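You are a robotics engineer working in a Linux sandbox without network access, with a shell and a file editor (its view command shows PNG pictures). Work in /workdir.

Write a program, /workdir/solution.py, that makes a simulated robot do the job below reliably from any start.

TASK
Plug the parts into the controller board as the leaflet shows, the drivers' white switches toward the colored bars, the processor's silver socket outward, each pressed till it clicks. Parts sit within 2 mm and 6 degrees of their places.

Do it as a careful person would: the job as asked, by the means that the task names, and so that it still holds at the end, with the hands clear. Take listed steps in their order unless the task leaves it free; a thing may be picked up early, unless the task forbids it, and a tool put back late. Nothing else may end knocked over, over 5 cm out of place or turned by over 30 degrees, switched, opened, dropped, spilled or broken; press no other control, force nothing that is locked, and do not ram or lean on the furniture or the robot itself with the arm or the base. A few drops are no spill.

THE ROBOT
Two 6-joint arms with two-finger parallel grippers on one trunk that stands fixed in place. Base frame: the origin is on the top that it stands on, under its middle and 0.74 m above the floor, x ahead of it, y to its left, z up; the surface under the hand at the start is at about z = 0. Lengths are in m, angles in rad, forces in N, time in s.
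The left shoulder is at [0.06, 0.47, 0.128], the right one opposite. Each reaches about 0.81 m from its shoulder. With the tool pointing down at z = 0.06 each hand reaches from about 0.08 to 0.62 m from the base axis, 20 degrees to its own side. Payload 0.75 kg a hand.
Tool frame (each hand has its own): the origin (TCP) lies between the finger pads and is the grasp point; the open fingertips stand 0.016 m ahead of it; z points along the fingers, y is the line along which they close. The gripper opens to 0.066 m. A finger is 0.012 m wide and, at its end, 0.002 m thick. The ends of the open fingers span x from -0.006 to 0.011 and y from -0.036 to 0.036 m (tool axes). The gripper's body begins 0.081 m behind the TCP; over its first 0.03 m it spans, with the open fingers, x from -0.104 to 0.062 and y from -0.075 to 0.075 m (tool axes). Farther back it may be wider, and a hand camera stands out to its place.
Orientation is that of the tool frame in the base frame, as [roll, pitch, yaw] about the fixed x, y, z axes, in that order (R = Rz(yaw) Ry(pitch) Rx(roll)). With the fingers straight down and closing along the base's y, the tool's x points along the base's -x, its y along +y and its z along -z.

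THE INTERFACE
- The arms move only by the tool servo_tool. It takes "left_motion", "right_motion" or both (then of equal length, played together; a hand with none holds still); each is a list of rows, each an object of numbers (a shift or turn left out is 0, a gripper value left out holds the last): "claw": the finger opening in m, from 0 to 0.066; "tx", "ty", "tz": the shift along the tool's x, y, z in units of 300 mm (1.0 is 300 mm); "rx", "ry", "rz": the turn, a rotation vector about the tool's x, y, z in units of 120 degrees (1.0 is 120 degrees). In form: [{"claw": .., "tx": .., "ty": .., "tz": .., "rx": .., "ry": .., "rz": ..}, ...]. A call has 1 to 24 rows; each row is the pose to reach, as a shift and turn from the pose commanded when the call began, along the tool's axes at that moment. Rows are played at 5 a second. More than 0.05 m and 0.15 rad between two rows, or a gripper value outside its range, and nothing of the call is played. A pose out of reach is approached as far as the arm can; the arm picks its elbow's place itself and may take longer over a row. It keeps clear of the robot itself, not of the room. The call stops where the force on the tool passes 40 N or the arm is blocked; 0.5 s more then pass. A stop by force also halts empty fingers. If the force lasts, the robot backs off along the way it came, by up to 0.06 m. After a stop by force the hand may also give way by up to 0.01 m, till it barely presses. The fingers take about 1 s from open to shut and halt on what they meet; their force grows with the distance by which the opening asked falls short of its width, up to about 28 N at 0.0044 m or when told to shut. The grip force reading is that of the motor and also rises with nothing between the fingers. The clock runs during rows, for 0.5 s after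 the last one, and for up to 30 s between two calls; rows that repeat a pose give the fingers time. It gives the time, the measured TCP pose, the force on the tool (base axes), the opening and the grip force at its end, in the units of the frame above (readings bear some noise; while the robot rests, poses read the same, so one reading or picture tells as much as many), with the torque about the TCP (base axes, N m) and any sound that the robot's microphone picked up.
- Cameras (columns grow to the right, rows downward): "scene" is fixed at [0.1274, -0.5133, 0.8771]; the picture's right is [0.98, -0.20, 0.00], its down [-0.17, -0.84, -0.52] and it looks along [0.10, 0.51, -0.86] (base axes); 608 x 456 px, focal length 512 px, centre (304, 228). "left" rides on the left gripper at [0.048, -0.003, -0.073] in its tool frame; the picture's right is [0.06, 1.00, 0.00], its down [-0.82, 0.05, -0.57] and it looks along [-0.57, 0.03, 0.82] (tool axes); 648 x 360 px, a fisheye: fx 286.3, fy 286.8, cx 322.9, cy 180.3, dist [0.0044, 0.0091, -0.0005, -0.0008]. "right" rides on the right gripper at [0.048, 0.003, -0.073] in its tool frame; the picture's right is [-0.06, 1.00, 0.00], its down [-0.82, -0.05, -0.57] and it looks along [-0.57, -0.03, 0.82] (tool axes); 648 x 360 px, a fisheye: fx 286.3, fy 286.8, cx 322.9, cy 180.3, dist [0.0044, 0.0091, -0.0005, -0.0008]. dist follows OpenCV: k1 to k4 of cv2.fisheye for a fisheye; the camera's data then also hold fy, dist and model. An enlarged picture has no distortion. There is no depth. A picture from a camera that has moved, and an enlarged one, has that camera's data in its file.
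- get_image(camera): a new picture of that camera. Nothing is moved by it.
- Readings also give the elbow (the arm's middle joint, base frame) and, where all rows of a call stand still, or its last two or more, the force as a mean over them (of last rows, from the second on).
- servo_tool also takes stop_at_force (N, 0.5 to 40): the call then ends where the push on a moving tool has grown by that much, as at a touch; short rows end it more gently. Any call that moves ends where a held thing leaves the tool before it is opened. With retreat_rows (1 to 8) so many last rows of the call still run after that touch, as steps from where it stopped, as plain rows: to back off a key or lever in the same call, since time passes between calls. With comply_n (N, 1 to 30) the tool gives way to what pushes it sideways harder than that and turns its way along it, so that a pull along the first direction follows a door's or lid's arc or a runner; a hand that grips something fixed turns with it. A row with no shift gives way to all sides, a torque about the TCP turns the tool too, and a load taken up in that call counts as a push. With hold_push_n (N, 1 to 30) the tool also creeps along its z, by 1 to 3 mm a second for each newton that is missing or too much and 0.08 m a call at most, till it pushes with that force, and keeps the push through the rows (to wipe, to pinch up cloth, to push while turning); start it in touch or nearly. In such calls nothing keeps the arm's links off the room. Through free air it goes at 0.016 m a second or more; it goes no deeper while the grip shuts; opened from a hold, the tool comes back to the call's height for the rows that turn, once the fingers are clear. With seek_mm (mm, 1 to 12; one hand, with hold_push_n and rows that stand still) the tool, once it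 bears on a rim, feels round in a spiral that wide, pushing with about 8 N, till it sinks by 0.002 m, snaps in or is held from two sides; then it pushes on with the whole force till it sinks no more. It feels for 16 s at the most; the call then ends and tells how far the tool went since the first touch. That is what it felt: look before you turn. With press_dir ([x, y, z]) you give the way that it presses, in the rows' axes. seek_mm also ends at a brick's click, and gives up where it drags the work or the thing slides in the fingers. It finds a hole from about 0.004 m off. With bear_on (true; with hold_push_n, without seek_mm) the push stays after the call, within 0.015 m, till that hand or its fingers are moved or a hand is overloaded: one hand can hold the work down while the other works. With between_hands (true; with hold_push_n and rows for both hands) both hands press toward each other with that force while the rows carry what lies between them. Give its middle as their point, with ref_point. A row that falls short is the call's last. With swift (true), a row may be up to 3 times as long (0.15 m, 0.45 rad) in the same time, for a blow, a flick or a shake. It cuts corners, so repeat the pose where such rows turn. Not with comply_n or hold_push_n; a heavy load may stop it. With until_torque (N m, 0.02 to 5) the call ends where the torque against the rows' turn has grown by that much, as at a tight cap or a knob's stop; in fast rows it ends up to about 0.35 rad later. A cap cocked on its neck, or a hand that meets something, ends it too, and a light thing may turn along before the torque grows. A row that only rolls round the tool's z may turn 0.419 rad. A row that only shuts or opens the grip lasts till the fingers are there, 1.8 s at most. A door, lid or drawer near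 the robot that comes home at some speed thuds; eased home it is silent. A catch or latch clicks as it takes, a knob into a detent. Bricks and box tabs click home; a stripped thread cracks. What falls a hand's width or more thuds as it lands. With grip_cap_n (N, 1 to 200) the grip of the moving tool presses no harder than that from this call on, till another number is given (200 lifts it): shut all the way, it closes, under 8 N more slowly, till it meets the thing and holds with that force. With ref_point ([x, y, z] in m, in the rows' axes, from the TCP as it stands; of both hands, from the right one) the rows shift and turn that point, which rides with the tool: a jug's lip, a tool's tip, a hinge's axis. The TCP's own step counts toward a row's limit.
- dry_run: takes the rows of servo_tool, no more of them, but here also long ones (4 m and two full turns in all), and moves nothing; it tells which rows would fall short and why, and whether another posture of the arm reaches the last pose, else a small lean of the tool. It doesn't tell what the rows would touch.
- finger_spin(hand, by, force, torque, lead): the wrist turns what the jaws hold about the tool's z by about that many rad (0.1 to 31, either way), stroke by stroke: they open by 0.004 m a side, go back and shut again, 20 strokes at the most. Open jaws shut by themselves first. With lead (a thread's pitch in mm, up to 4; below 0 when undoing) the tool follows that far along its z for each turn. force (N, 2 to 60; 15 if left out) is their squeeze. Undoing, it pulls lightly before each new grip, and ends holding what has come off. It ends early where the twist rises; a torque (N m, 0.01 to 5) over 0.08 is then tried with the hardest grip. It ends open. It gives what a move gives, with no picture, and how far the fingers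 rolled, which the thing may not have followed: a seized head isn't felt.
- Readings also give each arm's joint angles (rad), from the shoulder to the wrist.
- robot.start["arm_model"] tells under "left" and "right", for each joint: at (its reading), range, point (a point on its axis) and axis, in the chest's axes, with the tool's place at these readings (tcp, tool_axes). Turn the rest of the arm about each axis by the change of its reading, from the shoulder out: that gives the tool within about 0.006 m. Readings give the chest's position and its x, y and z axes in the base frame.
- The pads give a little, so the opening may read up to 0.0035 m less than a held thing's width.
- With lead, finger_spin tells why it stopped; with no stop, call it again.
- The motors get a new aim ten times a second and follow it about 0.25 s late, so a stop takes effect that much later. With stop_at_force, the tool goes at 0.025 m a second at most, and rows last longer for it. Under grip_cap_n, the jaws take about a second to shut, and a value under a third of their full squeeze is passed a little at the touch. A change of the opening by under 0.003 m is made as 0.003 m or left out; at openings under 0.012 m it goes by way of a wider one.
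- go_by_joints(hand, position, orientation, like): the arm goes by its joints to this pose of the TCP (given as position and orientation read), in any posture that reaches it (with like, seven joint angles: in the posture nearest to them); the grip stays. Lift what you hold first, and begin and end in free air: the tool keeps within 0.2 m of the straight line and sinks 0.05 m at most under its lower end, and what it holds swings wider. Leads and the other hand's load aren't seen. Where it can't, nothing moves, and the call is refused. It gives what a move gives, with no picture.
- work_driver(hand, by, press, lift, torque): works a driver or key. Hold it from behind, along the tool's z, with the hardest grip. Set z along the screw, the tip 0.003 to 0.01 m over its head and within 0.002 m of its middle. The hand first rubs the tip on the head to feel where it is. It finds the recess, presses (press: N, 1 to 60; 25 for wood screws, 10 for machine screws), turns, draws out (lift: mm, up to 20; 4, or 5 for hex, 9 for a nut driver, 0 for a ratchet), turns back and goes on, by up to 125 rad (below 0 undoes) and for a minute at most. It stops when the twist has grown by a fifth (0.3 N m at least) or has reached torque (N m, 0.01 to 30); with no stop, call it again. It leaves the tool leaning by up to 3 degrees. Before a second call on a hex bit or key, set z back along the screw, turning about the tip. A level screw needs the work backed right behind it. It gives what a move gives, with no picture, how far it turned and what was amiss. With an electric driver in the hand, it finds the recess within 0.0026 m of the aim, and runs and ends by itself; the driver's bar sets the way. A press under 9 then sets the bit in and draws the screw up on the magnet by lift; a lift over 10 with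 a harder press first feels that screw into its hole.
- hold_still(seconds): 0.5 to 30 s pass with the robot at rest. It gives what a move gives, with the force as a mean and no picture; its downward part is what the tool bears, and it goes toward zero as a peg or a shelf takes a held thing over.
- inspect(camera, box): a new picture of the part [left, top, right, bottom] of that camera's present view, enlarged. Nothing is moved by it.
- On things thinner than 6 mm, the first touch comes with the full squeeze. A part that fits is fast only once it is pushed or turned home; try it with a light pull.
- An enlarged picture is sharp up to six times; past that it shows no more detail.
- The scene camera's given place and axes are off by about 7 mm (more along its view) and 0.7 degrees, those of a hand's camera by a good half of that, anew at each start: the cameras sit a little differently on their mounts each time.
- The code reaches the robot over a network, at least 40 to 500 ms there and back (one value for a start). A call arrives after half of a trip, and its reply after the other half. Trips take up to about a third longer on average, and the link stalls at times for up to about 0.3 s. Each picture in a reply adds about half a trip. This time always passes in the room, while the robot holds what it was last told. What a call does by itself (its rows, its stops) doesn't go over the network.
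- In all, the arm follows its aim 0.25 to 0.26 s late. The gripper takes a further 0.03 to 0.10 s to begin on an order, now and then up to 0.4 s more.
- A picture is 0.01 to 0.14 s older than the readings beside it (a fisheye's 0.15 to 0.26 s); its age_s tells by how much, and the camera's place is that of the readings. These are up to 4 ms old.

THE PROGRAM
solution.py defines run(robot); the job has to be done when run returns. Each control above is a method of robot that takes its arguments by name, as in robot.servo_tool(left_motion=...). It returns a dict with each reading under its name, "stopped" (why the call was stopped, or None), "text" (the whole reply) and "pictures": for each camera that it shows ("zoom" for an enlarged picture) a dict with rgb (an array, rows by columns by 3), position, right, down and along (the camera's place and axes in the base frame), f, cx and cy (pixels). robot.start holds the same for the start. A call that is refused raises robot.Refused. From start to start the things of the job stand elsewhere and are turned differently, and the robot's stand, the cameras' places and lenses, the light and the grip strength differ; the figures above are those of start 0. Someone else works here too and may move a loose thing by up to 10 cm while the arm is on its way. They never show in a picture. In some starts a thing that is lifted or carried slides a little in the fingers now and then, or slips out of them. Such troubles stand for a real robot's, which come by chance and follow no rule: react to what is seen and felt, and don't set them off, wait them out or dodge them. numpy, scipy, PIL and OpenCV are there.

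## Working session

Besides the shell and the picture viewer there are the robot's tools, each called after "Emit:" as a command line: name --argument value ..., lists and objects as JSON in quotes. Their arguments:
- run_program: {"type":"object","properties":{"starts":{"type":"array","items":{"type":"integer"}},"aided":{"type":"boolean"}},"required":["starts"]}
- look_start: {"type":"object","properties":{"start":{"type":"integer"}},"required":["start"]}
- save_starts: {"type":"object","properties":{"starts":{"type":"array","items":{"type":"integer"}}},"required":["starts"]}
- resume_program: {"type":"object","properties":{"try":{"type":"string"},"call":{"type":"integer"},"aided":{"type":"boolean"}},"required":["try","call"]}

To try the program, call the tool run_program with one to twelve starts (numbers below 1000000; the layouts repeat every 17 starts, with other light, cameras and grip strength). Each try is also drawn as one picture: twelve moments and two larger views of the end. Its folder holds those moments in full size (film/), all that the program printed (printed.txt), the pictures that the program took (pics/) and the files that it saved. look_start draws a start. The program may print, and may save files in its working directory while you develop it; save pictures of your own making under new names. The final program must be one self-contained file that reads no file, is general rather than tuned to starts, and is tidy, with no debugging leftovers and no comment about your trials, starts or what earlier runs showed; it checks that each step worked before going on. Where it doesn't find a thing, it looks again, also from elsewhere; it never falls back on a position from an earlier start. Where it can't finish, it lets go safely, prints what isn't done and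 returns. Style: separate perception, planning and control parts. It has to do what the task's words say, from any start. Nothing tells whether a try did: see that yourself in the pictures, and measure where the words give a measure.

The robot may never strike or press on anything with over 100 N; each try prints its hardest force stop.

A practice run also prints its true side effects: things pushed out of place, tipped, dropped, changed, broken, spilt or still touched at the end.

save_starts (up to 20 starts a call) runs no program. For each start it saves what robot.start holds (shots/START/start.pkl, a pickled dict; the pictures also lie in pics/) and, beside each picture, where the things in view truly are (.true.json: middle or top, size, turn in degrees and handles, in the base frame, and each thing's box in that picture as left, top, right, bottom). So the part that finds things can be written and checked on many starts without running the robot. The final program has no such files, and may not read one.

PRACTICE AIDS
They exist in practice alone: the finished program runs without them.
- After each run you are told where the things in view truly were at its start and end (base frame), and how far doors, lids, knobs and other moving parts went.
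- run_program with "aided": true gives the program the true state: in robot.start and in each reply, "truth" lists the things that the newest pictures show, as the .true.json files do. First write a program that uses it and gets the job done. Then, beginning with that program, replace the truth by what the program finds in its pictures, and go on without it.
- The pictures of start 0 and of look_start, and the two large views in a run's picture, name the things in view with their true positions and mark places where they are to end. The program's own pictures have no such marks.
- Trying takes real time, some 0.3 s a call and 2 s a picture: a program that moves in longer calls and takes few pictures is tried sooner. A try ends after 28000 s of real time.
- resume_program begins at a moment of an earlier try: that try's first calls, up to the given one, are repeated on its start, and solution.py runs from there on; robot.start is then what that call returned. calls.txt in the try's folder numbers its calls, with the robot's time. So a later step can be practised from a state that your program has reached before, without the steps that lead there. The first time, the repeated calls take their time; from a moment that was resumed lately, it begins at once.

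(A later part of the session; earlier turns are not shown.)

Emit:
run_program --starts '[1012,1013,1014,1015,1016,1017,1018,1019,1020,1021,1022,1023]'

```text
start 1012: the program ran to its end; ended at 1171 s after 496 calls; force stops 0; side effects: none; picture: runs/036_start1012/film.png
truly, at the start (base frame, m): blue stepper driver middle [0.492, 0.285, 0.014], turned 63.0 degrees; green terminal block middle [0.476, -0.196, 0.011], turned 66.0 degrees; blue stepper driver middle [0.53, 0.226, 0.014], turned -157.0 degrees; green terminal block middle [0.326, -0.175, 0.011], turned 35.0 degrees; blue stepper driver middle [0.393, 0.307, 0.014], turned -117.0 degrees; green terminal block middle [0.271, 0.127, 0.011], turned 177.0 degrees; gold stepper driver middle [0.179, 0.242, 0.011], turned -36.0 degrees; green terminal block middle [0.119, -0.011, 0.011], turned -67.0 degrees; gold stepper driver middle [0.244, 0.084, 0.011], turned -111.0 degrees; green terminal block middle [0.553, -0.214, 0.011], turned -32.0 degrees; gold stepper driver middle [0.565, 0.328, 0.011], turned -6.0 degrees; green terminal block middle [0.36, -0.214, 0.011], turned 102.0 degrees; red processor module middle [0.276, 0.251, 0.012], turned 71.0 degrees; black relay middle [0.327, -0.128, 0.018], turned -10.0 degrees; red fuse middle [0.128, -0.097, 0.002], turned -38.0 degrees; yellow fuse middle [0.124, 0.058, 0.002], turned 114.0 degrees
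truly, at the end (base frame, m): blue stepper driver middle [0.393, 0.123, 0.028], turned -90.0 degrees; green terminal block middle [0.443, 0.039, 0.025], turned 90.0 degrees; blue stepper driver middle [0.393, 0.081, 0.028], turned -90.0 degrees; green terminal block middle [0.443, -0.045, 0.025], turned -90.0 degrees; blue stepper driver middle [0.393, 0.165, 0.028], turned -90.0 degrees; green terminal block middle [0.443, 0.165, 0.025], turned -90.0 degrees; gold stepper driver middle [0.393, -0.003, 0.026], turned -90.0 degrees; green terminal block middle [0.443, 0.123, 0.025], turned 90.0 degrees; gold stepper driver middle [0.393, 0.039, 0.026], turned -90.0 degrees; green terminal block middle [0.443, 0.081, 0.025], turned -90.0 degrees; gold stepper driver middle [0.393, -0.045, 0.026], turned -90.0 degrees; green terminal block middle [0.443, -0.003, 0.025], turned -90.0 degrees; red processor module middle [0.337, 0.14, 0.027], turned -90.0 degrees; black relay middle [0.338, -0.04, 0.032], turned 90.0 degrees; red fuse middle [0.337, 0.06, 0.024], turned 90.0 degrees; yellow fuse middle [0.337, 0.017, 0.024], turned 90.0 degrees
All parts are plugged in and have clicked.

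start 1013: the program ran to its end; ended at 953 s after 454 calls; force stops 0; side effects: none; picture: runs/036_start1013/film.png
truly, at the start (base frame, m): blue stepper driver middle [0.113, 0.088, 0.014], turned -17.0 degrees; green terminal block middle [0.189, 0.197, 0.011], turned -138.0 degrees; blue stepper driver middle [0.608, 0.318, 0.014], turned 110.0 degrees; green terminal block middle [0.196, 0.034, 0.011], turned -129.0 degrees; blue stepper driver middle [0.289, 0.256, 0.014], turned 24.0 degrees; green terminal block middle [0.188, -0.075, 0.011], turned -12.0 degrees; gold stepper driver middle [0.193, 0.109, 0.011], turned 157.0 degrees; green terminal block middle [0.252, 0.094, 0.011], turned -155.0 degrees; gold stepper driver middle [0.32, 0.313, 0.011], turned -93.0 degrees; green terminal block middle [0.235, -0.28, 0.011], turned -88.0 degrees; gold stepper driver middle [0.453, 0.249, 0.011], turned 178.0 degrees; green terminal block middle [0.356, -0.195, 0.011], turned 19.0 degrees; red processor module middle [0.113, 0.212, 0.012], turned 159.0 degrees; black relay middle [0.458, -0.144, 0.018], turned -15.0 degrees; red fuse middle [0.484, -0.293, 0.002], turned 81.0 degrees; yellow fuse middle [0.239, 0.152, 0.002], turned 169.0 degrees
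truly, at the end (base frame, m): blue stepper driver middle [0.393, 0.123, 0.028], turned -90.0 degrees; green terminal block middle [0.443, 0.081, 0.025], turned 90.0 degrees; blue stepper driver middle [0.393, 0.081, 0.028], turned -90.0 degrees; green terminal block middle [0.443, 0.123, 0.025], turned -90.0 degrees; blue stepper driver middle [0.393, 0.165, 0.028], turned -90.0 degrees; green terminal block middle [0.443, -0.045, 0.025], turned -90.0 degrees; gold stepper driver middle [0.393, -0.003, 0.026], turned -90.0 degrees; green terminal block middle [0.443, 0.165, 0.025], turned -90.0 degrees; gold stepper driver middle [0.393, -0.045, 0.026], turned -90.0 degrees; green terminal block middle [0.443, 0.039, 0.025], turned 90.0 degrees; gold stepper driver middle [0.393, 0.039, 0.026], turned -90.0 degrees; green terminal block middle [0.443, -0.003, 0.025], turned -90.0 degrees; red processor module middle [0.337, 0.14, 0.027], turned -90.0 degrees; black relay middle [0.337, -0.04, 0.032], turned -90.0 degrees; red fuse middle [0.337, 0.06, 0.024], turned 90.0 degrees; yellow fuse middle [0.337, 0.017, 0.024], turned 91.0 degrees
All parts are plugged in and have clicked.

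start 1014: the program ran to its end; ended at 1306 s after 565 calls; force stops 0; side effects: none; picture: runs/036_start1014/film.png
truly, at the start (base frame, m): blue stepper driver middle [0.357, 0.334, 0.014], turned -102.0 degrees; green terminal block middle [0.143, 0.166, 0.011], turned -131.0 degrees; blue stepper driver middle [0.518, 0.343, 0.014], turned 66.0 degrees; green terminal block middle [0.184, -0.13, 0.011], turned -157.0 degrees; blue stepper driver middle [0.455, 0.196, 0.014], turned -73.0 degrees; green terminal block middle [0.268, -0.191, 0.011], turned -133.0 degrees; gold stepper driver middle [0.481, 0.123, 0.011], turned -138.0 degrees; green terminal block middle [0.415, -0.187, 0.011], turned -2.0 degrees; gold stepper driver middle [0.095, 0.133, 0.011], turned 116.0 degrees; green terminal block middle [0.467, -0.154, 0.011], turned -172.0 degrees; gold stepper driver middle [0.166, 0.31, 0.011], turned -66.0 degrees; green terminal block middle [0.212, -0.278, 0.011], turned -1.0 degrees; red processor module middle [0.291, 0.287, 0.012], turned 69.0 degrees; black relay middle [0.192, 0.078, 0.018], turned -142.0 degrees; red fuse middle [0.431, 0.123, 0.005], turned 17.0 degrees; yellow fuse middle [0.095, -0.043, 0.002], turned 79.0 degrees
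truly, at the end (base frame, m): blue stepper driver middle [0.343, 0.031, 0.028], turned -90.0 degrees; green terminal block middle [0.393, 0.115, 0.025], turned -90.0 degrees; blue stepper driver middle [0.343, 0.115, 0.029], turned -90.0 degrees; green terminal block middle [0.393, -0.095, 0.025], turned 90.0 degrees; blue stepper driver middle [0.343, 0.073, 0.028], turned -90.0 degrees; green terminal block middle [0.393, -0.011, 0.025], turned 90.0 degrees; gold stepper driver middle [0.343, -0.095, 0.026], turned -90.0 degrees; green terminal block middle [0.393, -0.053, 0.025], turned -90.0 degrees; gold stepper driver middle [0.343, -0.011, 0.026], turned -90.0 degrees; green terminal block middle [0.393, 0.073, 0.025], turned -90.0 degrees; gold stepper driver middle [0.343, -0.053, 0.026], turned -90.0 degrees; green terminal block middle [0.393, 0.031, 0.025], turned -90.0 degrees; red processor module middle [0.287, 0.09, 0.027], turned -90.0 degrees; black relay middle [0.287, -0.09, 0.032], turned 90.0 degrees; red fuse middle [0.287, 0.01, 0.024], turned 90.0 degrees; yellow fuse middle [0.287, -0.034, 0.024], turned 90.0 degrees
All parts are plugged in and have clicked.

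start 1015: the program ran to its end; ended at 1141 s after 520 calls; force stops 0; side effects: none; picture: runs/036_start1015/film.png
truly, at the start (base frame, m): blue stepper driver middle [0.188, 0.077, 0.014], turned -160.0 degrees; green terminal block middle [0.591, -0.18, 0.011], turned -34.0 degrees; blue stepper driver middle [0.393, 0.333, 0.014], turned -130.0 degrees; green terminal block middle [0.274, -0.263, 0.011], turned -180.0 degrees; blue stepper driver middle [0.476, 0.287, 0.014], turned 87.0 degrees; green terminal block middle [0.506, -0.143, 0.011], turned -173.0 degrees; gold stepper driver middle [0.132, 0.082, 0.011], turned 164.0 degrees; green terminal block middle [0.328, -0.119, 0.011], turned 176.0 degrees; gold stepper driver middle [0.432, 0.44, 0.011], turned -169.0 degrees; green terminal block middle [0.439, -0.19, 0.011], turned -4.0 degrees; gold stepper driver middle [0.382, 0.389, 0.011], turned 103.0 degrees; green terminal block middle [0.311, -0.179, 0.011], turned 58.0 degrees; red processor module middle [0.528, 0.203, 0.012], turned -100.0 degrees; black relay middle [0.397, -0.143, 0.018], turned -140.0 degrees; red fuse middle [0.149, -0.173, 0.002], turned -70.0 degrees; yellow fuse middle [0.275, 0.275, 0.002], turned 0.0 degrees
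truly, at the end (base frame, m): blue stepper driver middle [0.393, 0.165, 0.028], turned -90.0 degrees; green terminal block middle [0.443, 0.081, 0.025], turned -90.0 degrees; blue stepper driver middle [0.393, 0.081, 0.028], turned -90.0 degrees; green terminal block middle [0.443, 0.039, 0.025], turned 90.0 degrees; blue stepper driver middle [0.393, 0.123, 0.029], turned -90.0 degrees; green terminal block middle [0.443, 0.123, 0.025], turned -90.0 degrees; gold stepper driver middle [0.393, 0.039, 0.026], turned -90.0 degrees; green terminal block middle [0.443, -0.045, 0.025], turned -90.0 degrees; gold stepper driver middle [0.393, -0.003, 0.026], turned -90.0 degrees; green terminal block middle [0.443, 0.165, 0.025], turned 90.0 degrees; gold stepper driver middle [0.393, -0.045, 0.026], turned -90.0 degrees; green terminal block middle [0.443, -0.003, 0.025], turned -90.0 degrees; red processor module middle [0.337, 0.14, 0.027], turned -90.0 degrees; black relay middle [0.337, -0.04, 0.032], turned 90.0 degrees; red fuse middle [0.337, 0.06, 0.024], turned 90.0 degrees; yellow fuse middle [0.337, 0.016, 0.024], turned 90.0 degrees
All parts are plugged in and have clicked.

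start 1016: the program ran to its end; ended at 1088 s after 502 calls; force stops 0; side effects: none; picture: runs/036_start1016/film.png
truly, at the start (base frame, m): blue stepper driver middle [0.258, 0.329, 0.014], turned 55.0 degrees; green terminal block middle [0.523, 0.065, 0.011], turned 140.0 degrees; blue stepper driver middle [0.236, 0.153, 0.014], turned -81.0 degrees; green terminal block middle [0.475, -0.269, 0.011], turned -3.0 degrees; blue stepper driver middle [0.358, 0.287, 0.014], turned -102.0 degrees; green terminal block middle [0.163, 0.005, 0.011], turned 35.0 degrees; gold stepper driver middle [0.057, 0.153, 0.011], turned -78.0 degrees; green terminal block middle [0.511, -0.013, 0.011], turned -43.0 degrees; gold stepper driver middle [0.104, 0.043, 0.011], turned 132.0 degrees; green terminal block middle [0.537, -0.193, 0.011], turned 62.0 degrees; gold stepper driver middle [0.458, 0.313, 0.011], turned -155.0 degrees; green terminal block middle [0.486, -0.122, 0.011], turned -1.0 degrees; red processor module middle [0.157, 0.102, 0.012], turned 175.0 degrees; black relay middle [0.266, -0.216, 0.018], turned 63.0 degrees; red fuse middle [0.298, 0.113, 0.005], turned 93.0 degrees; yellow fuse middle [0.476, 0.101, 0.006], turned 119.0 degrees
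truly, at the end (base frame, m): blue stepper driver middle [0.393, 0.081, 0.029], turned -90.0 degrees; green terminal block middle [0.443, 0.123, 0.025], turned 90.0 degrees; blue stepper driver middle [0.393, 0.165, 0.028], turned -90.0 degrees; green terminal block middle [0.443, -0.045, 0.025], turned -90.0 degrees; blue stepper driver middle [0.393, 0.123, 0.028], turned -90.0 degrees; green terminal block middle [0.443, 0.165, 0.025], turned 90.0 degrees; gold stepper driver middle [0.393, -0.003, 0.026], turned -90.0 degrees; green terminal block middle [0.443, 0.081, 0.025], turned -90.0 degrees; gold stepper driver middle [0.393, -0.045, 0.026], turned -90.0 degrees; green terminal block middle [0.443, -0.003, 0.025], turned 91.0 degrees; gold stepper driver middle [0.393, 0.039, 0.026], turned -90.0 degrees; green terminal block middle [0.443, 0.039, 0.025], turned 90.0 degrees; red processor module middle [0.337, 0.141, 0.027], turned -90.0 degrees; black relay middle [0.337, -0.04, 0.032], turned -90.0 degrees; red fuse middle [0.337, 0.061, 0.024], turned -90.0 degrees; yellow fuse middle [0.337, 0.017, 0.024], turned 91.0 degrees
All parts are plugged in and have clicked.

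start 1017: the program ran to its end; ended at 1028 s after 502 calls; force stops 0; side effects: none; picture: runs/036_start1017/film.png
truly, at the start (base frame, m): blue stepper driver middle [0.471, 0.045, 0.014], turned -107.0 degrees; green terminal block middle [0.373, -0.321, 0.011], turned -33.0 degrees; blue stepper driver middle [0.493, 0.313, 0.014], turned 130.0 degrees; green terminal block middle [0.327, -0.17, 0.011], turned -108.0 degrees; blue stepper driver middle [0.324, 0.289, 0.014], turned -57.0 degrees; green terminal block middle [0.506, -0.218, 0.011], turned -54.0 degrees; gold stepper driver middle [0.22, 0.174, 0.011], turned 6.0 degrees; green terminal block middle [0.128, 0.059, 0.011], turned 161.0 degrees; gold stepper driver middle [0.086, 0.194, 0.011], turned -75.0 degrees; green terminal block middle [0.463, -0.184, 0.011], turned -23.0 degrees; gold stepper driver middle [0.309, 0.37, 0.011], turned -163.0 degrees; green terminal block middle [0.406, -0.236, 0.011], turned 0.0 degrees; red processor module middle [0.405, 0.31, 0.012], turned -49.0 degrees; black relay middle [0.084, 0.072, 0.018], turned 0.0 degrees; red fuse middle [0.263, -0.094, 0.004], turned 80.0 degrees; yellow fuse middle [0.354, -0.234, 0.002], turned -147.0 degrees
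truly, at the end (base frame, m): blue stepper driver middle [0.343, 0.081, 0.028], turned -90.0 degrees; green terminal block middle [0.393, 0.039, 0.025], turned -90.0 degrees; blue stepper driver middle [0.343, 0.165, 0.028], turned -90.0 degrees; green terminal block middle [0.393, -0.003, 0.025], turned 90.0 degrees; blue stepper driver middle [0.343, 0.123, 0.028], turned -90.0 degrees; green terminal block middle [0.393, 0.123, 0.025], turned 90.0 degrees; gold stepper driver middle [0.343, 0.039, 0.026], turned -90.0 degrees; gold stepper driver middle [0.343, -0.003, 0.026], turned -90.0 degrees; green terminal block middle [0.393, 0.081, 0.025], turned 90.0 degrees; gold stepper driver middle [0.343, -0.045, 0.026], turned -90.0 degrees; green terminal block middle [0.393, -0.045, 0.025], turned -90.0 degrees; red processor module middle [0.287, 0.14, 0.027], turned -90.0 degrees; black relay middle [0.287, -0.04, 0.032], turned -90.0 degrees; yellow fuse middle [0.287, 0.015, 0.024], turned 90.0 degrees; heat sink carton middle [0.615, -0.43, 0.04], turned -86.0 degrees; yellow ferrule bin middle [0.615, 0.55, 0.035], turned -94.0 degrees
All parts are plugged in and have clicked.

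start 1018: the program ran to its end; ended at 1069 s after 513 calls; force stops 0; side effects: none; picture: runs/036_start1018/film.png
truly, at the start (base frame, m): blue stepper driver middle [0.467, 0.037, 0.014], turned 47.0 degrees; green terminal block middle [0.235, -0.028, 0.011], turned -85.0 degrees; blue stepper driver middle [0.398, 0.336, 0.014], turned -15.0 degrees; green terminal block middle [0.447, -0.011, 0.011], turned -89.0 degrees; blue stepper driver middle [0.398, 0.481, 0.014], turned 159.0 degrees; green terminal block middle [0.38, -0.132, 0.011], turned -93.0 degrees; gold stepper driver middle [0.472, 0.11, 0.011], turned -143.0 degrees; green terminal block middle [0.529, -0.251, 0.011], turned -176.0 degrees; gold stepper driver middle [0.415, 0.275, 0.011], turned 150.0 degrees; green terminal block middle [0.131, -0.056, 0.011], turned -171.0 degrees; gold stepper driver middle [0.192, 0.374, 0.011], turned -158.0 degrees; green terminal block middle [0.213, -0.186, 0.011], turned 19.0 degrees; red processor module middle [0.108, 0.057, 0.012], turned 150.0 degrees; black relay middle [0.362, -0.263, 0.018], turned 35.0 degrees; red fuse middle [0.305, 0.218, 0.003], turned -124.0 degrees; yellow fuse middle [0.182, 0.142, 0.002], turned -10.0 degrees
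truly, at the end (base frame, m): blue stepper driver middle [0.343, 0.081, 0.028], turned -90.0 degrees; green terminal block middle [0.393, 0.165, 0.025], turned 90.0 degrees; blue stepper driver middle [0.343, 0.165, 0.028], turned -90.0 degrees; green terminal block middle [0.393, 0.081, 0.025], turned -90.0 degrees; blue stepper driver middle [0.343, 0.123, 0.028], turned -90.0 degrees; green terminal block middle [0.393, -0.045, 0.025], turned 90.0 degrees; gold stepper driver middle [0.343, -0.003, 0.026], turned -90.0 degrees; green terminal block middle [0.393, 0.039, 0.025], turned 90.0 degrees; gold stepper driver middle [0.343, 0.039, 0.026], turned -90.0 degrees; green terminal block middle [0.393, 0.123, 0.025], turned -90.0 degrees; gold stepper driver middle [0.343, -0.045, 0.026], turned -90.0 degrees; green terminal block middle [0.393, -0.003, 0.025], turned -90.0 degrees; red processor module middle [0.287, 0.14, 0.027], turned -90.0 degrees; black relay middle [0.287, -0.04, 0.032], turned 90.0 degrees; red fuse middle [0.287, 0.061, 0.024], turned 90.0 degrees; yellow fuse middle [0.287, 0.016, 0.024], turned 90.0 degrees
All parts are plugged in and have clicked.

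start 1019: the program ran to its end; ended at 1169 s after 515 calls; force stops 0; side effects: none; picture: runs/036_start1019/film.png
truly, at the start (base frame, m): blue stepper driver middle [0.147, 0.101, 0.014], turned 122.0 degrees; green terminal block middle [0.329, -0.165, 0.011], turned 78.0 degrees; blue stepper driver middle [0.244, 0.319, 0.014], turned -179.0 degrees; green terminal block middle [0.255, -0.197, 0.011], turned 94.0 degrees; blue stepper driver middle [0.433, 0.341, 0.014], turned 18.0 degrees; green terminal block middle [0.255, -0.16, 0.011], turned -90.0 degrees; gold stepper driver middle [0.322, 0.29, 0.011], turned -160.0 degrees; green terminal block middle [0.472, 0.095, 0.011], turned -129.0 degrees; gold stepper driver middle [0.139, 0.211, 0.011], turned 85.0 degrees; green terminal block middle [0.24, -0.259, 0.011], turned -51.0 degrees; gold stepper driver middle [0.465, -0.017, 0.011], turned -14.0 degrees; green terminal block middle [0.237, -0.03, 0.011], turned 91.0 degrees; red processor module middle [0.094, 0.021, 0.012], turned -97.0 degrees; black relay middle [0.214, 0.171, 0.018], turned -31.0 degrees; red fuse middle [0.493, -0.227, 0.002], turned 167.0 degrees; yellow fuse middle [0.471, -0.129, 0.002], turned -151.0 degrees
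truly, at the end (base frame, m): blue stepper driver middle [0.343, 0.123, 0.028], turned -90.0 degrees; green terminal block middle [0.393, -0.045, 0.025], turned -90.0 degrees; blue stepper driver middle [0.343, 0.081, 0.028], turned -90.0 degrees; green terminal block middle [0.393, 0.039, 0.025], turned -90.0 degrees; blue stepper driver middle [0.343, 0.165, 0.028], turned -90.0 degrees; green terminal block middle [0.393, -0.003, 0.025], turned 90.0 degrees; gold stepper driver middle [0.343, 0.039, 0.026], turned -90.0 degrees; green terminal block middle [0.393, 0.123, 0.025], turned -90.0 degrees; gold stepper driver middle [0.343, -0.003, 0.026], turned -90.0 degrees; green terminal block middle [0.393, 0.081, 0.025], turned 90.0 degrees; gold stepper driver middle [0.343, -0.045, 0.026], turned -90.0 degrees; green terminal block middle [0.393, 0.165, 0.025], turned 90.0 degrees; red processor module middle [0.287, 0.14, 0.027], turned -89.0 degrees; black relay middle [0.287, -0.04, 0.032], turned -90.0 degrees; red fuse middle [0.287, 0.06, 0.024], turned 90.0 degrees; yellow fuse middle [0.287, 0.016, 0.024], turned 90.0 degrees
All parts are plugged in and have clicked.

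start 1020: the program ran to its end; ended at 1520 s after 623 calls; force stops 0; side effects: none; picture: runs/036_start1020/film.png
truly, at the start (base frame, m): blue stepper driver middle [0.177, 0.037, 0.014], turned -37.0 degrees; green terminal block middle [0.13, -0.011, 0.011], turned 89.0 degrees; blue stepper driver middle [0.312, 0.229, 0.014], turned 87.0 degrees; green terminal block middle [0.482, -0.233, 0.011], turned -138.0 degrees; blue stepper driver middle [0.23, 0.151, 0.014], turned -18.0 degrees; green terminal block middle [0.151, -0.248, 0.011], turned 167.0 degrees; gold stepper driver middle [0.425, 0.333, 0.011], turned 132.0 degrees; green terminal block middle [0.534, -0.211, 0.011], turned -41.0 degrees; gold stepper driver middle [0.118, 0.126, 0.011], turned -174.0 degrees; green terminal block middle [0.531, -0.007, 0.011], turned -9.0 degrees; gold stepper driver middle [0.52, 0.06, 0.011], turned 157.0 degrees; green terminal block middle [0.292, -0.286, 0.011], turned 90.0 degrees; red processor module middle [0.108, -0.1, 0.012], turned 87.0 degrees; black relay middle [0.472, -0.281, 0.018], turned -96.0 degrees; red fuse middle [0.408, 0.165, 0.002], turned 14.0 degrees; yellow fuse middle [0.505, -0.129, 0.002], turned 49.0 degrees
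truly, at the end (base frame, m): blue stepper driver middle [0.393, 0.065, 0.029], turned -90.0 degrees; green terminal block middle [0.443, -0.145, 0.025], turned -90.0 degrees; blue stepper driver middle [0.393, -0.019, 0.028], turned -90.0 degrees; green terminal block middle [0.443, -0.061, 0.025], turned 90.0 degrees; blue stepper driver middle [0.393, 0.023, 0.028], turned -90.0 degrees; green terminal block middle [0.443, -0.019, 0.025], turned 91.0 degrees; gold stepper driver middle [0.393, -0.103, 0.026], turned -90.0 degrees; green terminal block middle [0.443, 0.023, 0.025], turned 90.0 degrees; gold stepper driver middle [0.393, -0.145, 0.026], turned -90.0 degrees; green terminal block middle [0.443, 0.065, 0.025], turned -90.0 degrees; gold stepper driver middle [0.393, -0.061, 0.026], turned -90.0 degrees; green terminal block middle [0.443, -0.103, 0.025], turned -90.0 degrees; red processor module middle [0.337, 0.04, 0.027], turned -90.0 degrees; black relay middle [0.337, -0.14, 0.032], turned 90.0 degrees; red fuse middle [0.337, -0.04, 0.024], turned 90.0 degrees; yellow fuse middle [0.337, -0.084, 0.024], turned 90.0 degrees
All parts are plugged in and have clicked.

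start 1021: the program ran to its end; ended at 1115 s after 530 calls; force stops 0; side effects: none; picture: runs/036_start1021/film.png
truly, at the start (base frame, m): blue stepper driver middle [0.552, 0.285, 0.014], turned 62.0 degrees; green terminal block middle [0.138, -0.176, 0.011], turned -37.0 degrees; blue stepper driver middle [0.217, 0.282, 0.014], turned 104.0 degrees; green terminal block middle [0.504, -0.119, 0.011], turned -42.0 degrees; blue stepper driver middle [0.412, 0.183, 0.014], turned 7.0 degrees; green terminal block middle [0.245, -0.012, 0.011], turned 111.0 degrees; gold stepper driver middle [0.36, 0.201, 0.011], turned 76.0 degrees; green terminal block middle [0.272, -0.295, 0.011], turned -102.0 degrees; gold stepper driver middle [0.255, 0.139, 0.011], turned 83.0 degrees; green terminal block middle [0.344, -0.334, 0.011], turned -117.0 degrees; gold stepper driver middle [0.125, 0.07, 0.011], turned 153.0 degrees; green terminal block middle [0.357, -0.239, 0.011], turned -170.0 degrees; red processor module middle [0.263, 0.049, 0.012], turned 13.0 degrees; black relay middle [0.258, -0.201, 0.018], turned 66.0 degrees; red fuse middle [0.566, -0.293, 0.002], turned 31.0 degrees; yellow fuse middle [0.117, -0.107, 0.002], turned -142.0 degrees
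truly, at the end (base frame, m): blue stepper driver middle [0.393, -0.019, 0.028], turned -90.0 degrees; green terminal block middle [0.443, -0.061, 0.025], turned 90.0 degrees; blue stepper driver middle [0.393, 0.023, 0.028], turned -90.0 degrees; green terminal block middle [0.443, 0.023, 0.025], turned 90.0 degrees; blue stepper driver middle [0.393, 0.065, 0.028], turned -90.0 degrees; green terminal block middle [0.443, 0.065, 0.025], turned -90.0 degrees; gold stepper driver middle [0.393, -0.145, 0.026], turned -90.0 degrees; green terminal block middle [0.443, -0.019, 0.025], turned 90.0 degrees; gold stepper driver middle [0.393, -0.061, 0.026], turned -90.0 degrees; green terminal block middle [0.443, -0.103, 0.025], turned 90.0 degrees; gold stepper driver middle [0.393, -0.103, 0.026], turned -90.0 degrees; green terminal block middle [0.443, -0.145, 0.025], turned 90.0 degrees; red processor module middle [0.337, 0.04, 0.027], turned -90.0 degrees; black relay middle [0.337, -0.14, 0.032], turned 90.0 degrees; red fuse middle [0.337, -0.04, 0.024], turned 90.0 degrees; yellow fuse middle [0.337, -0.084, 0.024], turned 89.0 degrees
All parts are plugged in and have clicked.

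start 1022: the program ran to its end; ended at 1096 s after 519 calls; force stops 0; side effects: none; picture: runs/036_start1022/film.png
truly, at the start (base frame, m): blue stepper driver middle [0.475, 0.295, 0.014], turned -124.0 degrees; green terminal block middle [0.364, -0.186, 0.011], turned -124.0 degrees; blue stepper driver middle [0.545, 0.357, 0.014], turned -21.0 degrees; green terminal block middle [0.46, -0.085, 0.011], turned -120.0 degrees; blue stepper driver middle [0.098, 0.064, 0.014], turned -60.0 degrees; green terminal block middle [0.149, -0.206, 0.011], turned -41.0 degrees; gold stepper driver middle [0.408, 0.279, 0.011], turned -66.0 degrees; green terminal block middle [0.357, -0.231, 0.011], turned 98.0 degrees; gold stepper driver middle [0.341, 0.314, 0.011], turned -29.0 degrees; green terminal block middle [0.57, -0.257, 0.011], turned 159.0 degrees; gold stepper driver middle [0.198, 0.108, 0.011], turned -103.0 degrees; green terminal block middle [0.526, -0.265, 0.011], turned -119.0 degrees; red processor module middle [0.169, 0.293, 0.012], turned 88.0 degrees; black relay middle [0.267, -0.23, 0.018], turned 171.0 degrees; red fuse middle [0.129, -0.038, 0.002], turned 102.0 degrees; yellow fuse middle [0.23, 0.227, 0.002], turned 54.0 degrees
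truly, at the end (base frame, m): blue stepper driver middle [0.343, 0.031, 0.028], turned -90.0 degrees; green terminal block middle [0.393, -0.095, 0.025], turned 90.0 degrees; blue stepper driver middle [0.343, 0.073, 0.028], turned -90.0 degrees; green terminal block middle [0.393, 0.073, 0.025], turned -90.0 degrees; blue stepper driver middle [0.343, 0.115, 0.028], turned -90.0 degrees; green terminal block middle [0.393, -0.011, 0.025], turned 90.0 degrees; gold stepper driver middle [0.343, -0.011, 0.026], turned -90.0 degrees; green terminal block middle [0.393, -0.053, 0.025], turned -90.0 degrees; gold stepper driver middle [0.343, -0.053, 0.026], turned -90.0 degrees; green terminal block middle [0.393, 0.115, 0.025], turned -90.0 degrees; gold stepper driver middle [0.343, -0.095, 0.026], turned -90.0 degrees; green terminal block middle [0.393, 0.031, 0.025], turned -89.0 degrees; red processor module middle [0.287, 0.09, 0.027], turned -90.0 degrees; black relay middle [0.287, -0.09, 0.032], turned -90.0 degrees; red fuse middle [0.287, 0.01, 0.024], turned 90.0 degrees; yellow fuse middle [0.287, -0.033, 0.024], turned 90.0 degrees
All parts are plugged in and have clicked.

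start 1023: the program ran to its end; ended at 1008 s after 494 calls; force stops 0; side effects: none; picture: runs/036_start1023/film.png
truly, at the start (base frame, m): blue stepper driver middle [0.245, 0.325, 0.014], turned 49.0 degrees; green terminal block middle [0.452, -0.217, 0.011], turned -72.0 degrees; blue stepper driver middle [0.217, 0.257, 0.014], turned 159.0 degrees; green terminal block middle [0.445, -0.111, 0.011], turned -170.0 degrees; blue stepper driver middle [0.416, 0.281, 0.014], turned -48.0 degrees; green terminal block middle [0.27, 0.13, 0.011], turned -78.0 degrees; gold stepper driver middle [0.196, 0.19, 0.011], turned -97.0 degrees; green terminal block middle [0.36, -0.154, 0.011], turned -179.0 degrees; gold stepper driver middle [0.318, 0.292, 0.011], turned -25.0 degrees; green terminal block middle [0.402, -0.259, 0.011], turned -142.0 degrees; gold stepper driver middle [0.475, 0.318, 0.011], turned 178.0 degrees; green terminal block middle [0.217, -0.122, 0.011], turned 65.0 degrees; red processor module middle [0.135, -0.042, 0.012], turned -161.0 degrees; black relay middle [0.302, -0.194, 0.018], turned -118.0 degrees; red fuse middle [0.27, -0.121, 0.002], turned -68.0 degrees; yellow fuse middle [0.169, 0.083, 0.002], turned 115.0 degrees
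truly, at the end (base frame, m): blue stepper driver middle [0.393, 0.081, 0.028], turned -90.0 degrees; green terminal block middle [0.443, 0.039, 0.025], turned -90.0 degrees; blue stepper driver middle [0.393, 0.123, 0.028], turned -90.0 degrees; green terminal block middle [0.443, 0.081, 0.025], turned -90.0 degrees; blue stepper driver middle [0.393, 0.165, 0.028], turned -90.0 degrees; green terminal block middle [0.443, 0.165, 0.025], turned 90.0 degrees; gold stepper driver middle [0.393, -0.045, 0.026], turned -90.0 degrees; green terminal block middle [0.443, 0.123, 0.025], turned -90.0 degrees; gold stepper driver middle [0.393, -0.003, 0.026], turned -90.0 degrees; green terminal block middle [0.443, -0.045, 0.025], turned 90.0 degrees; gold stepper driver middle [0.393, 0.039, 0.026], turned -90.0 degrees; green terminal block middle [0.443, -0.003, 0.025], turned -90.0 degrees; red processor module middle [0.337, 0.14, 0.027], turned -90.0 degrees; black relay middle [0.338, -0.04, 0.032], turned 90.0 degrees; red fuse middle [0.337, 0.06, 0.024], turned 90.0 degrees; yellow fuse middle [0.337, 0.016, 0.024], turned 91.0 degrees
All parts are plugged in and have clicked.
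```

View /workdir/runs/036_start1017/film.png

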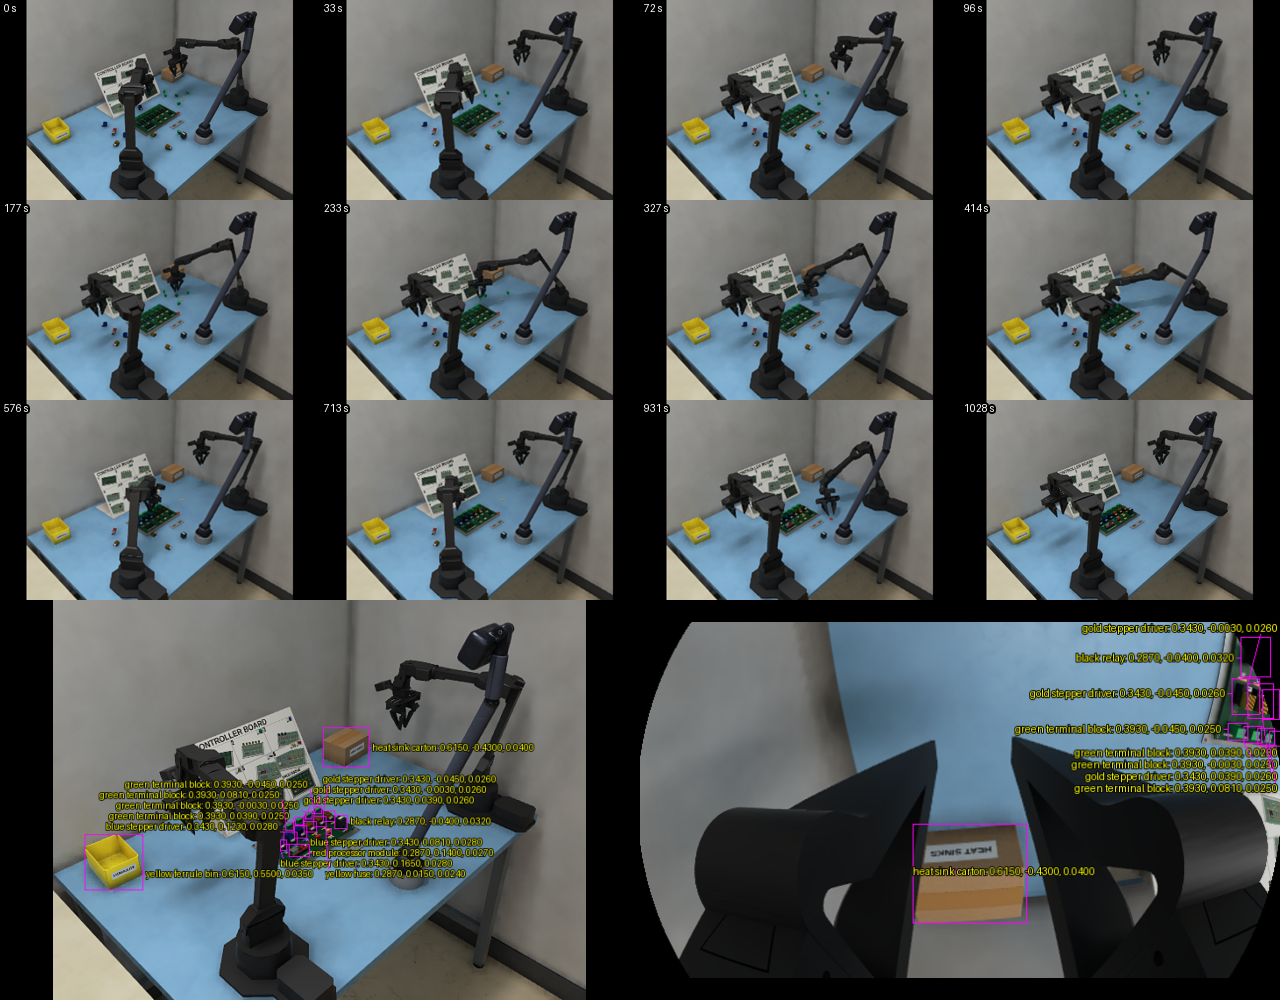

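```bash
cd /workdir && cat /tmp/endm.py; rm -f tmp/a.png; python /tmp/endm.py 036; for d in runs/036_start*; do echo "== $d"; cat $d/printed.txt | cut -c1-200; done; ls runs/036_start1017 runs/036_start1017/film; ls runs/036_start1017/pics | tail -8
```

```text
import sys,glob,cv2,numpy as np
tiles=[]
for d in sorted(glob.glob(f'/workdir/runs/{sys.argv[1]}_start*')):
    f=sorted(glob.glob(d+'/film/*.png'))[-1]
    im=cv2.imread(f); b,g,r=[im[...,k].astype(int) for k in range(3)]
    m=np.uint8((g>r+15)&(g>b+8)&(g<130))
    m=cv2.morphologyEx(m,cv2.MORPH_CLOSE,np.ones((9,9),np.uint8))
    n,l,s,c=cv2.connectedComponentsWithStats(m); k=1+s[1:,4].argmax()
    x,y=c[k].astype(int); w=int(im.shape[1]*0.16)
    im=cv2.copyMakeBorder(im,w,w,w,w,cv2.BORDER_CONSTANT)
    t=cv2.resize(im[y+w-int(w*.72):y+w+int(w*.72),x:x+2*w],(480,346),interpolation=cv2.INTER_CUBIC)
    cv2.putText(t,d.split('start')[-1],(5,20),0,0.7,(0,0,255),2); tiles.append(t)
while len(tiles)%3: tiles.append(tiles[0]*0)
cv2.imwrite('/workdir/tmp/a.png',np.vstack([np.hstack(tiles[i:i+3]) for i in range(0,len(tiles),3)]))
== runs/036_start1012
All parts are plugged in and have clicked.
== runs/036_start1013
All parts are plugged in and have clicked.
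== runs/036_start1014
All parts are plugged in and have clicked.
== runs/036_start1015
All parts are plugged in and have clicked.
== runs/036_start1016
All parts are plugged in and have clicked.
== runs/036_start1017
All parts are plugged in and have clicked.
== runs/036_start1018
All parts are plugged in and have clicked.
== runs/036_start1019
All parts are plugged in and have clicked.
== runs/036_start1020
All parts are plugged in and have clicked.
== runs/036_start1021
All parts are plugged in and have clicked.
== runs/036_start1022
All parts are plugged in and have clicked.
== runs/036_start1023
All parts are plugged in and have clicked.
runs/036_start1017:
calls.txt
film
film.png
pics
printed.txt
solution.py

runs/036_start1017/film:
00_0s.png
01_33s.png
02_72s.png
03_96s.png
04_177s.png
05_233s.png
06_327s.png
07_414s.png
08_576s.png
09_713s.png
10_931s.png
11_1028s.png
529_zoom.json
529_zoom.png
537_zoom.json
537_zoom.png
541_zoom.json
541_zoom.png
550_zoom.json
550_zoom.png
```

View /workdir/tmp/a.png

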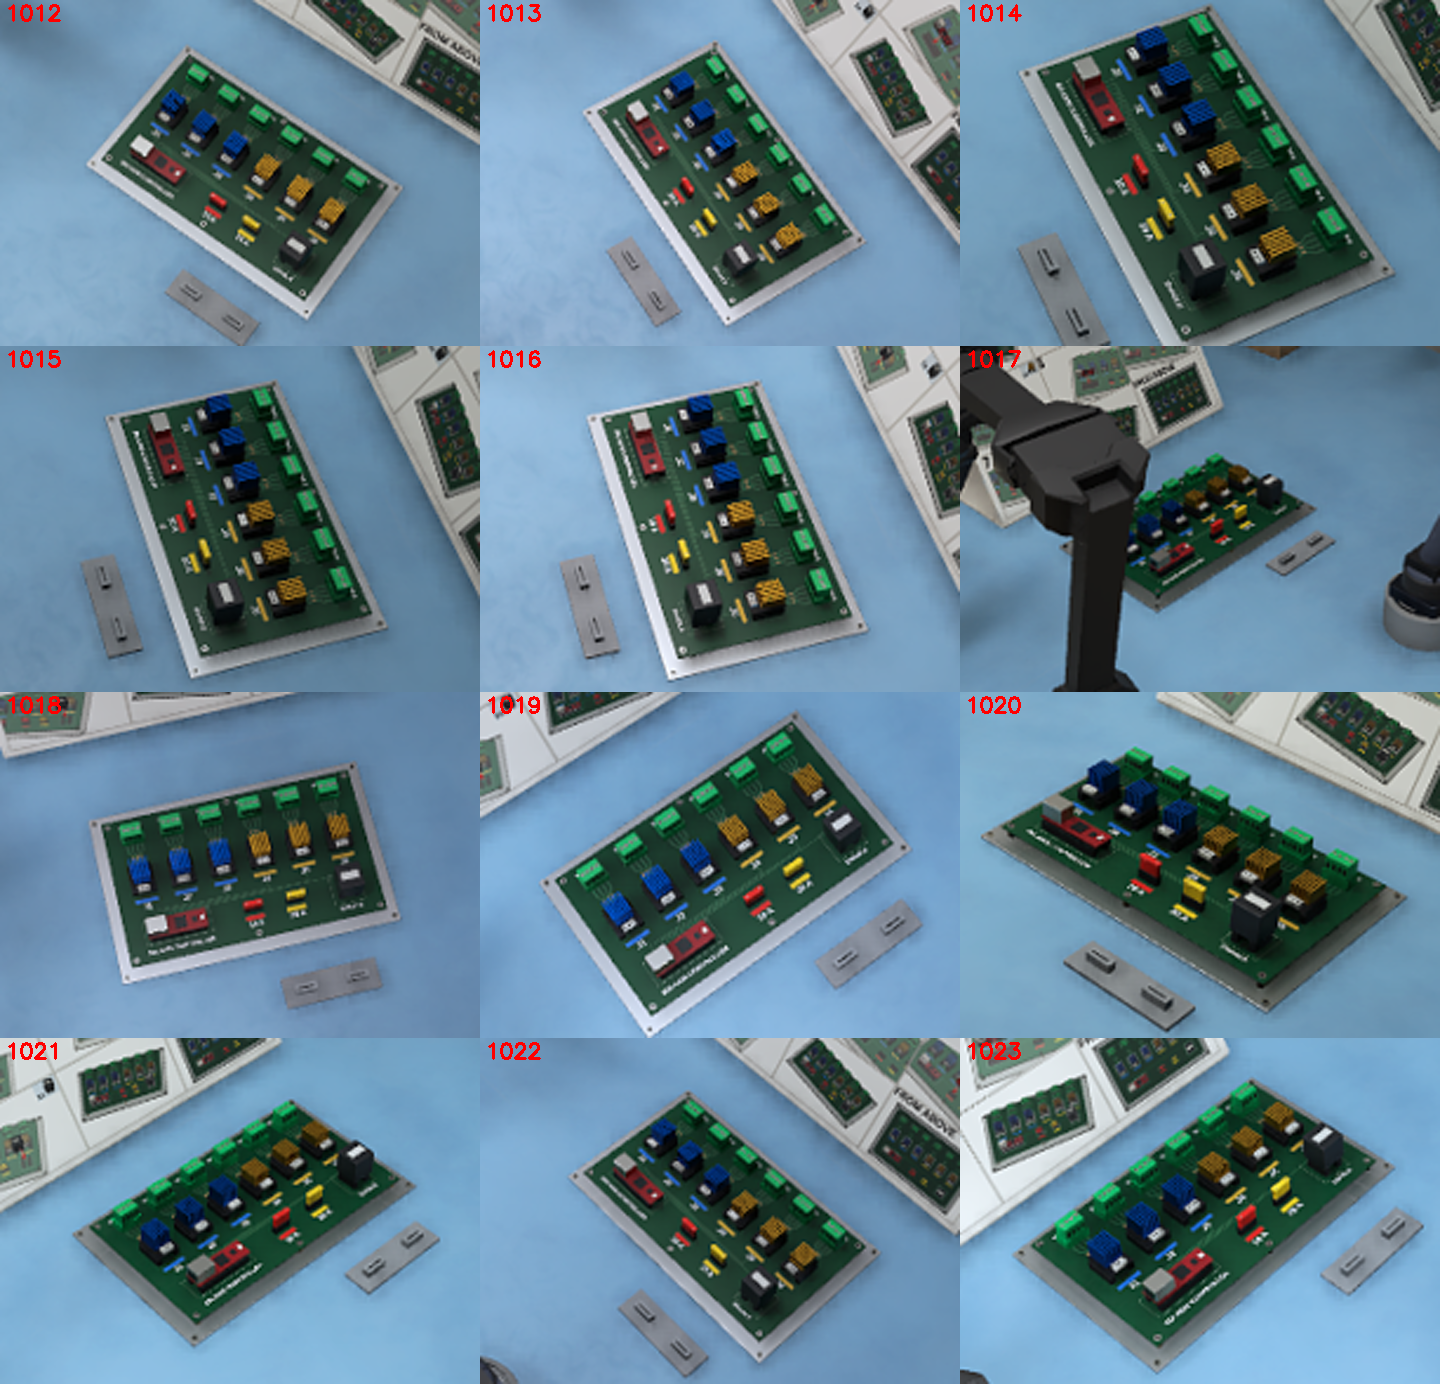

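```bash
cd /workdir/runs/036_start1017 && ls pics | grep png | tail -25 | tr '\n' ' '; echo; tail -12 calls.txt | cut -c1-220; grep -c -i click calls.txt
```

```text
392_zoom.png 397_zoom.png 406_zoom.png 410_zoom.png 420_zoom.png 423_zoom.png 433_zoom.png 438_zoom.png 444_zoom.png 447_zoom.png 460_zoom.png 464_zoom.png 473_zoom.png 477_zoom.png 486_zoom.png 489_zoom.png 496_zoom.png 504_zoom.png 513_zoom.png 517_zoom.png 524_zoom.png 529_zoom.png 537_zoom.png 541_zoom.png 550_zoom.png 
491 1004.2 s inspect
492 1006.5 s servo_tool
493 1008.7 s servo_tool
494 1010.9 s servo_tool
495 1013.0 s servo_tool
496 1015.0 s servo_tool
497 1017.7 s servo_tool
498 1019.3 s servo_tool
499 1021.0 s servo_tool
500 1021.1 s inspect
501 1026.7 s servo_tool
502 1027.9 s servo_tool
0
```

```bash
cd /workdir && rm -f tmp/b.png && python -c "
import cv2,numpy as np
d='runs/036_start1017/pics/'
t=[cv2.imread(d+n+'_zoom.png') for n in ('550','541','447','529')]
print([x.shape for x in t])
t=[cv2.resize(x,(720,int(720*x.shape[0]/x.shape[1]))) for x in t]
h=max(x.shape[0] for x in t)
t=[cv2.copyMakeBorder(x,0,h-x.shape[0],0,0,0) for x in t]
cv2.imwrite('tmp/b.png',np.vstack([np.hstack(t[:2]),np.hstack(t[2:])]))
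"; grep -n "def run" -A60 solution.py | tail -70
```

```text
[(648, 648, 3), (648, 648, 3), (648, 648, 3), (648, 648, 3)]
2517:def run(robot):
2518-    Job(robot).do()
```

View /workdir/tmp/b.png

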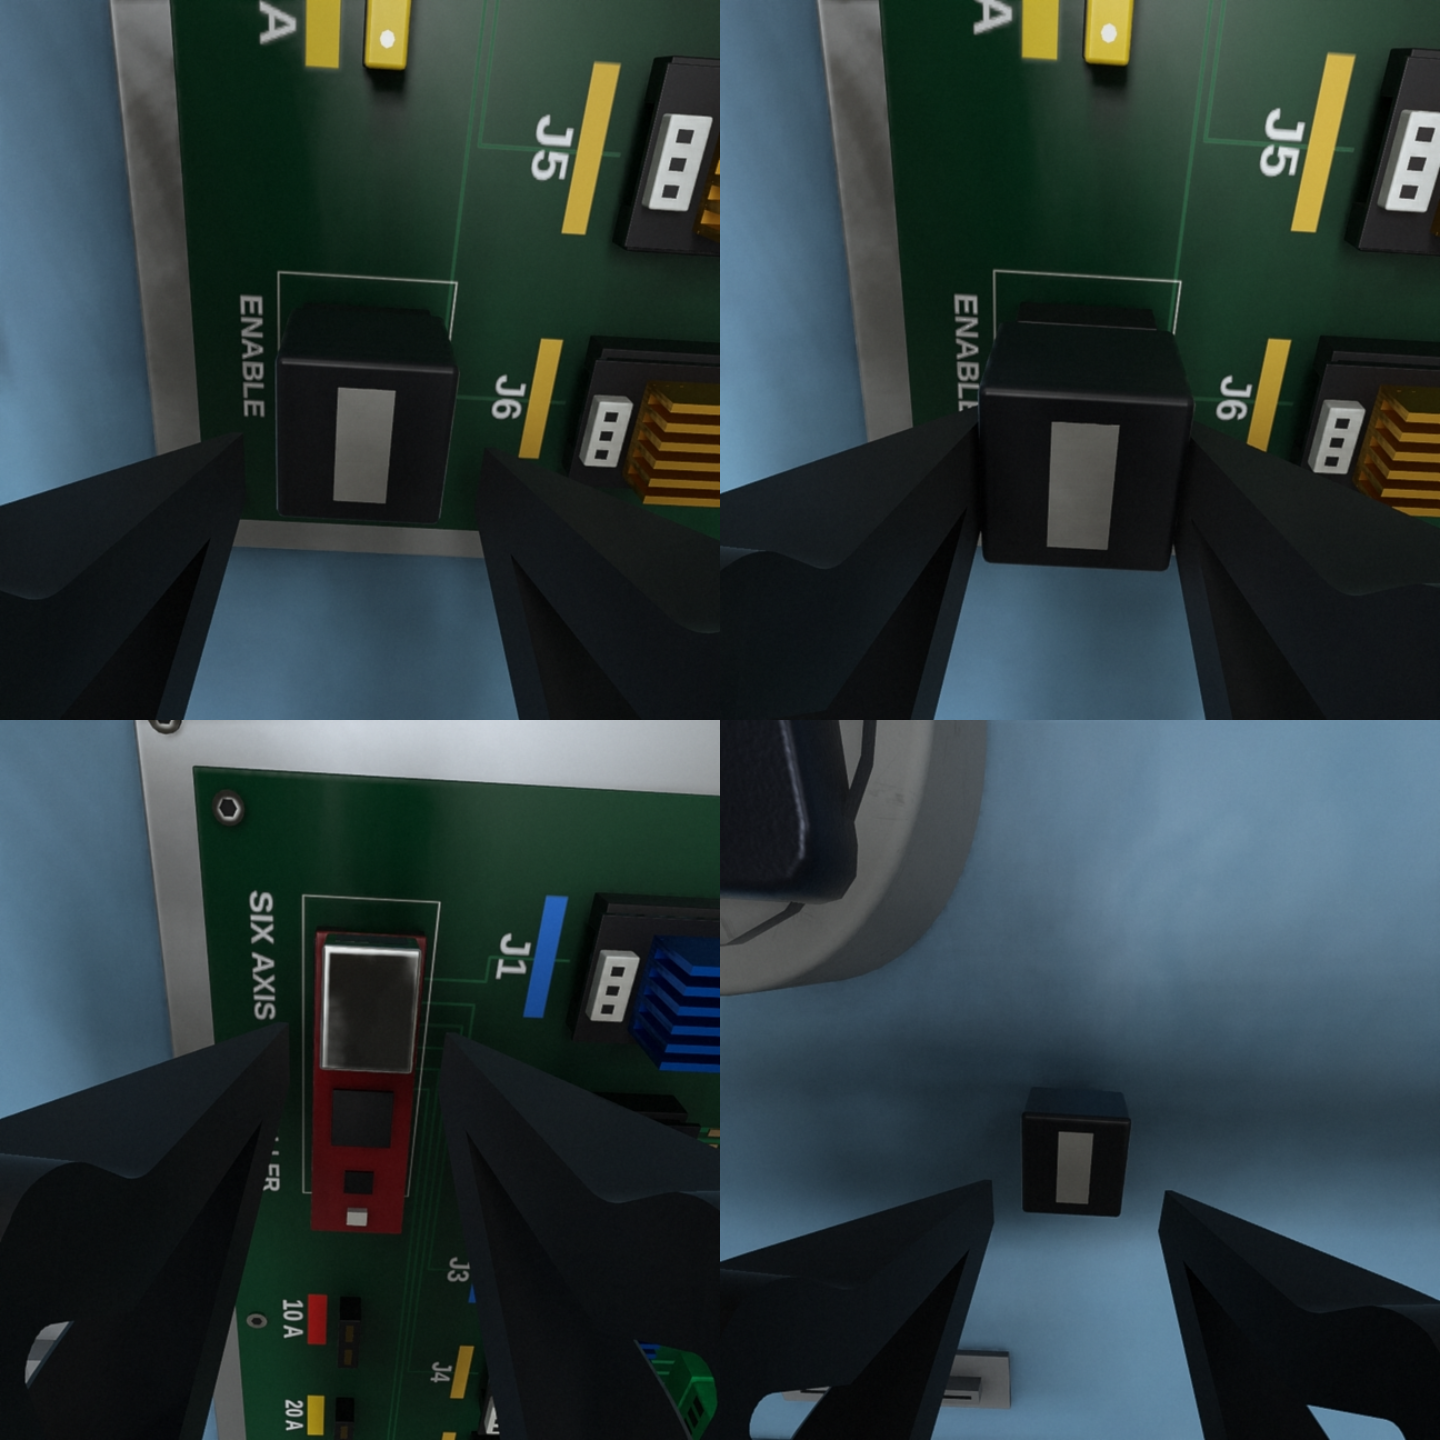

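```bash
cd /workdir && cp solution.py old/final_b.py && cmp solution.py runs/036_start1017/solution.py && cat > solution.py <<'E'
def run(robot):
    r = robot.get_image(camera="scene")
    for t in r.get("truth", []):
        print(t)
    robot.inspect(camera="scene", box=[200, 100, 480, 310])
E
for d in runs/036_start*; do echo "$d zooms $(ls $d/pics | grep -c zoom.png) all $(ls $d/pics | grep -c png)"; done
```

```text
runs/036_start1012 zooms 86 all 95
runs/036_start1013 zooms 84 all 93
runs/036_start1014 zooms 108 all 117
runs/036_start1015 zooms 88 all 97
runs/036_start1016 zooms 86 all 95
runs/036_start1017 zooms 90 all 99
runs/036_start1018 zooms 92 all 101
runs/036_start1019 zooms 91 all 100
runs/036_start1020 zooms 104 all 113
runs/036_start1021 zooms 90 all 99
runs/036_start1022 zooms 90 all 99
runs/036_start1023 zooms 88 all 97
```

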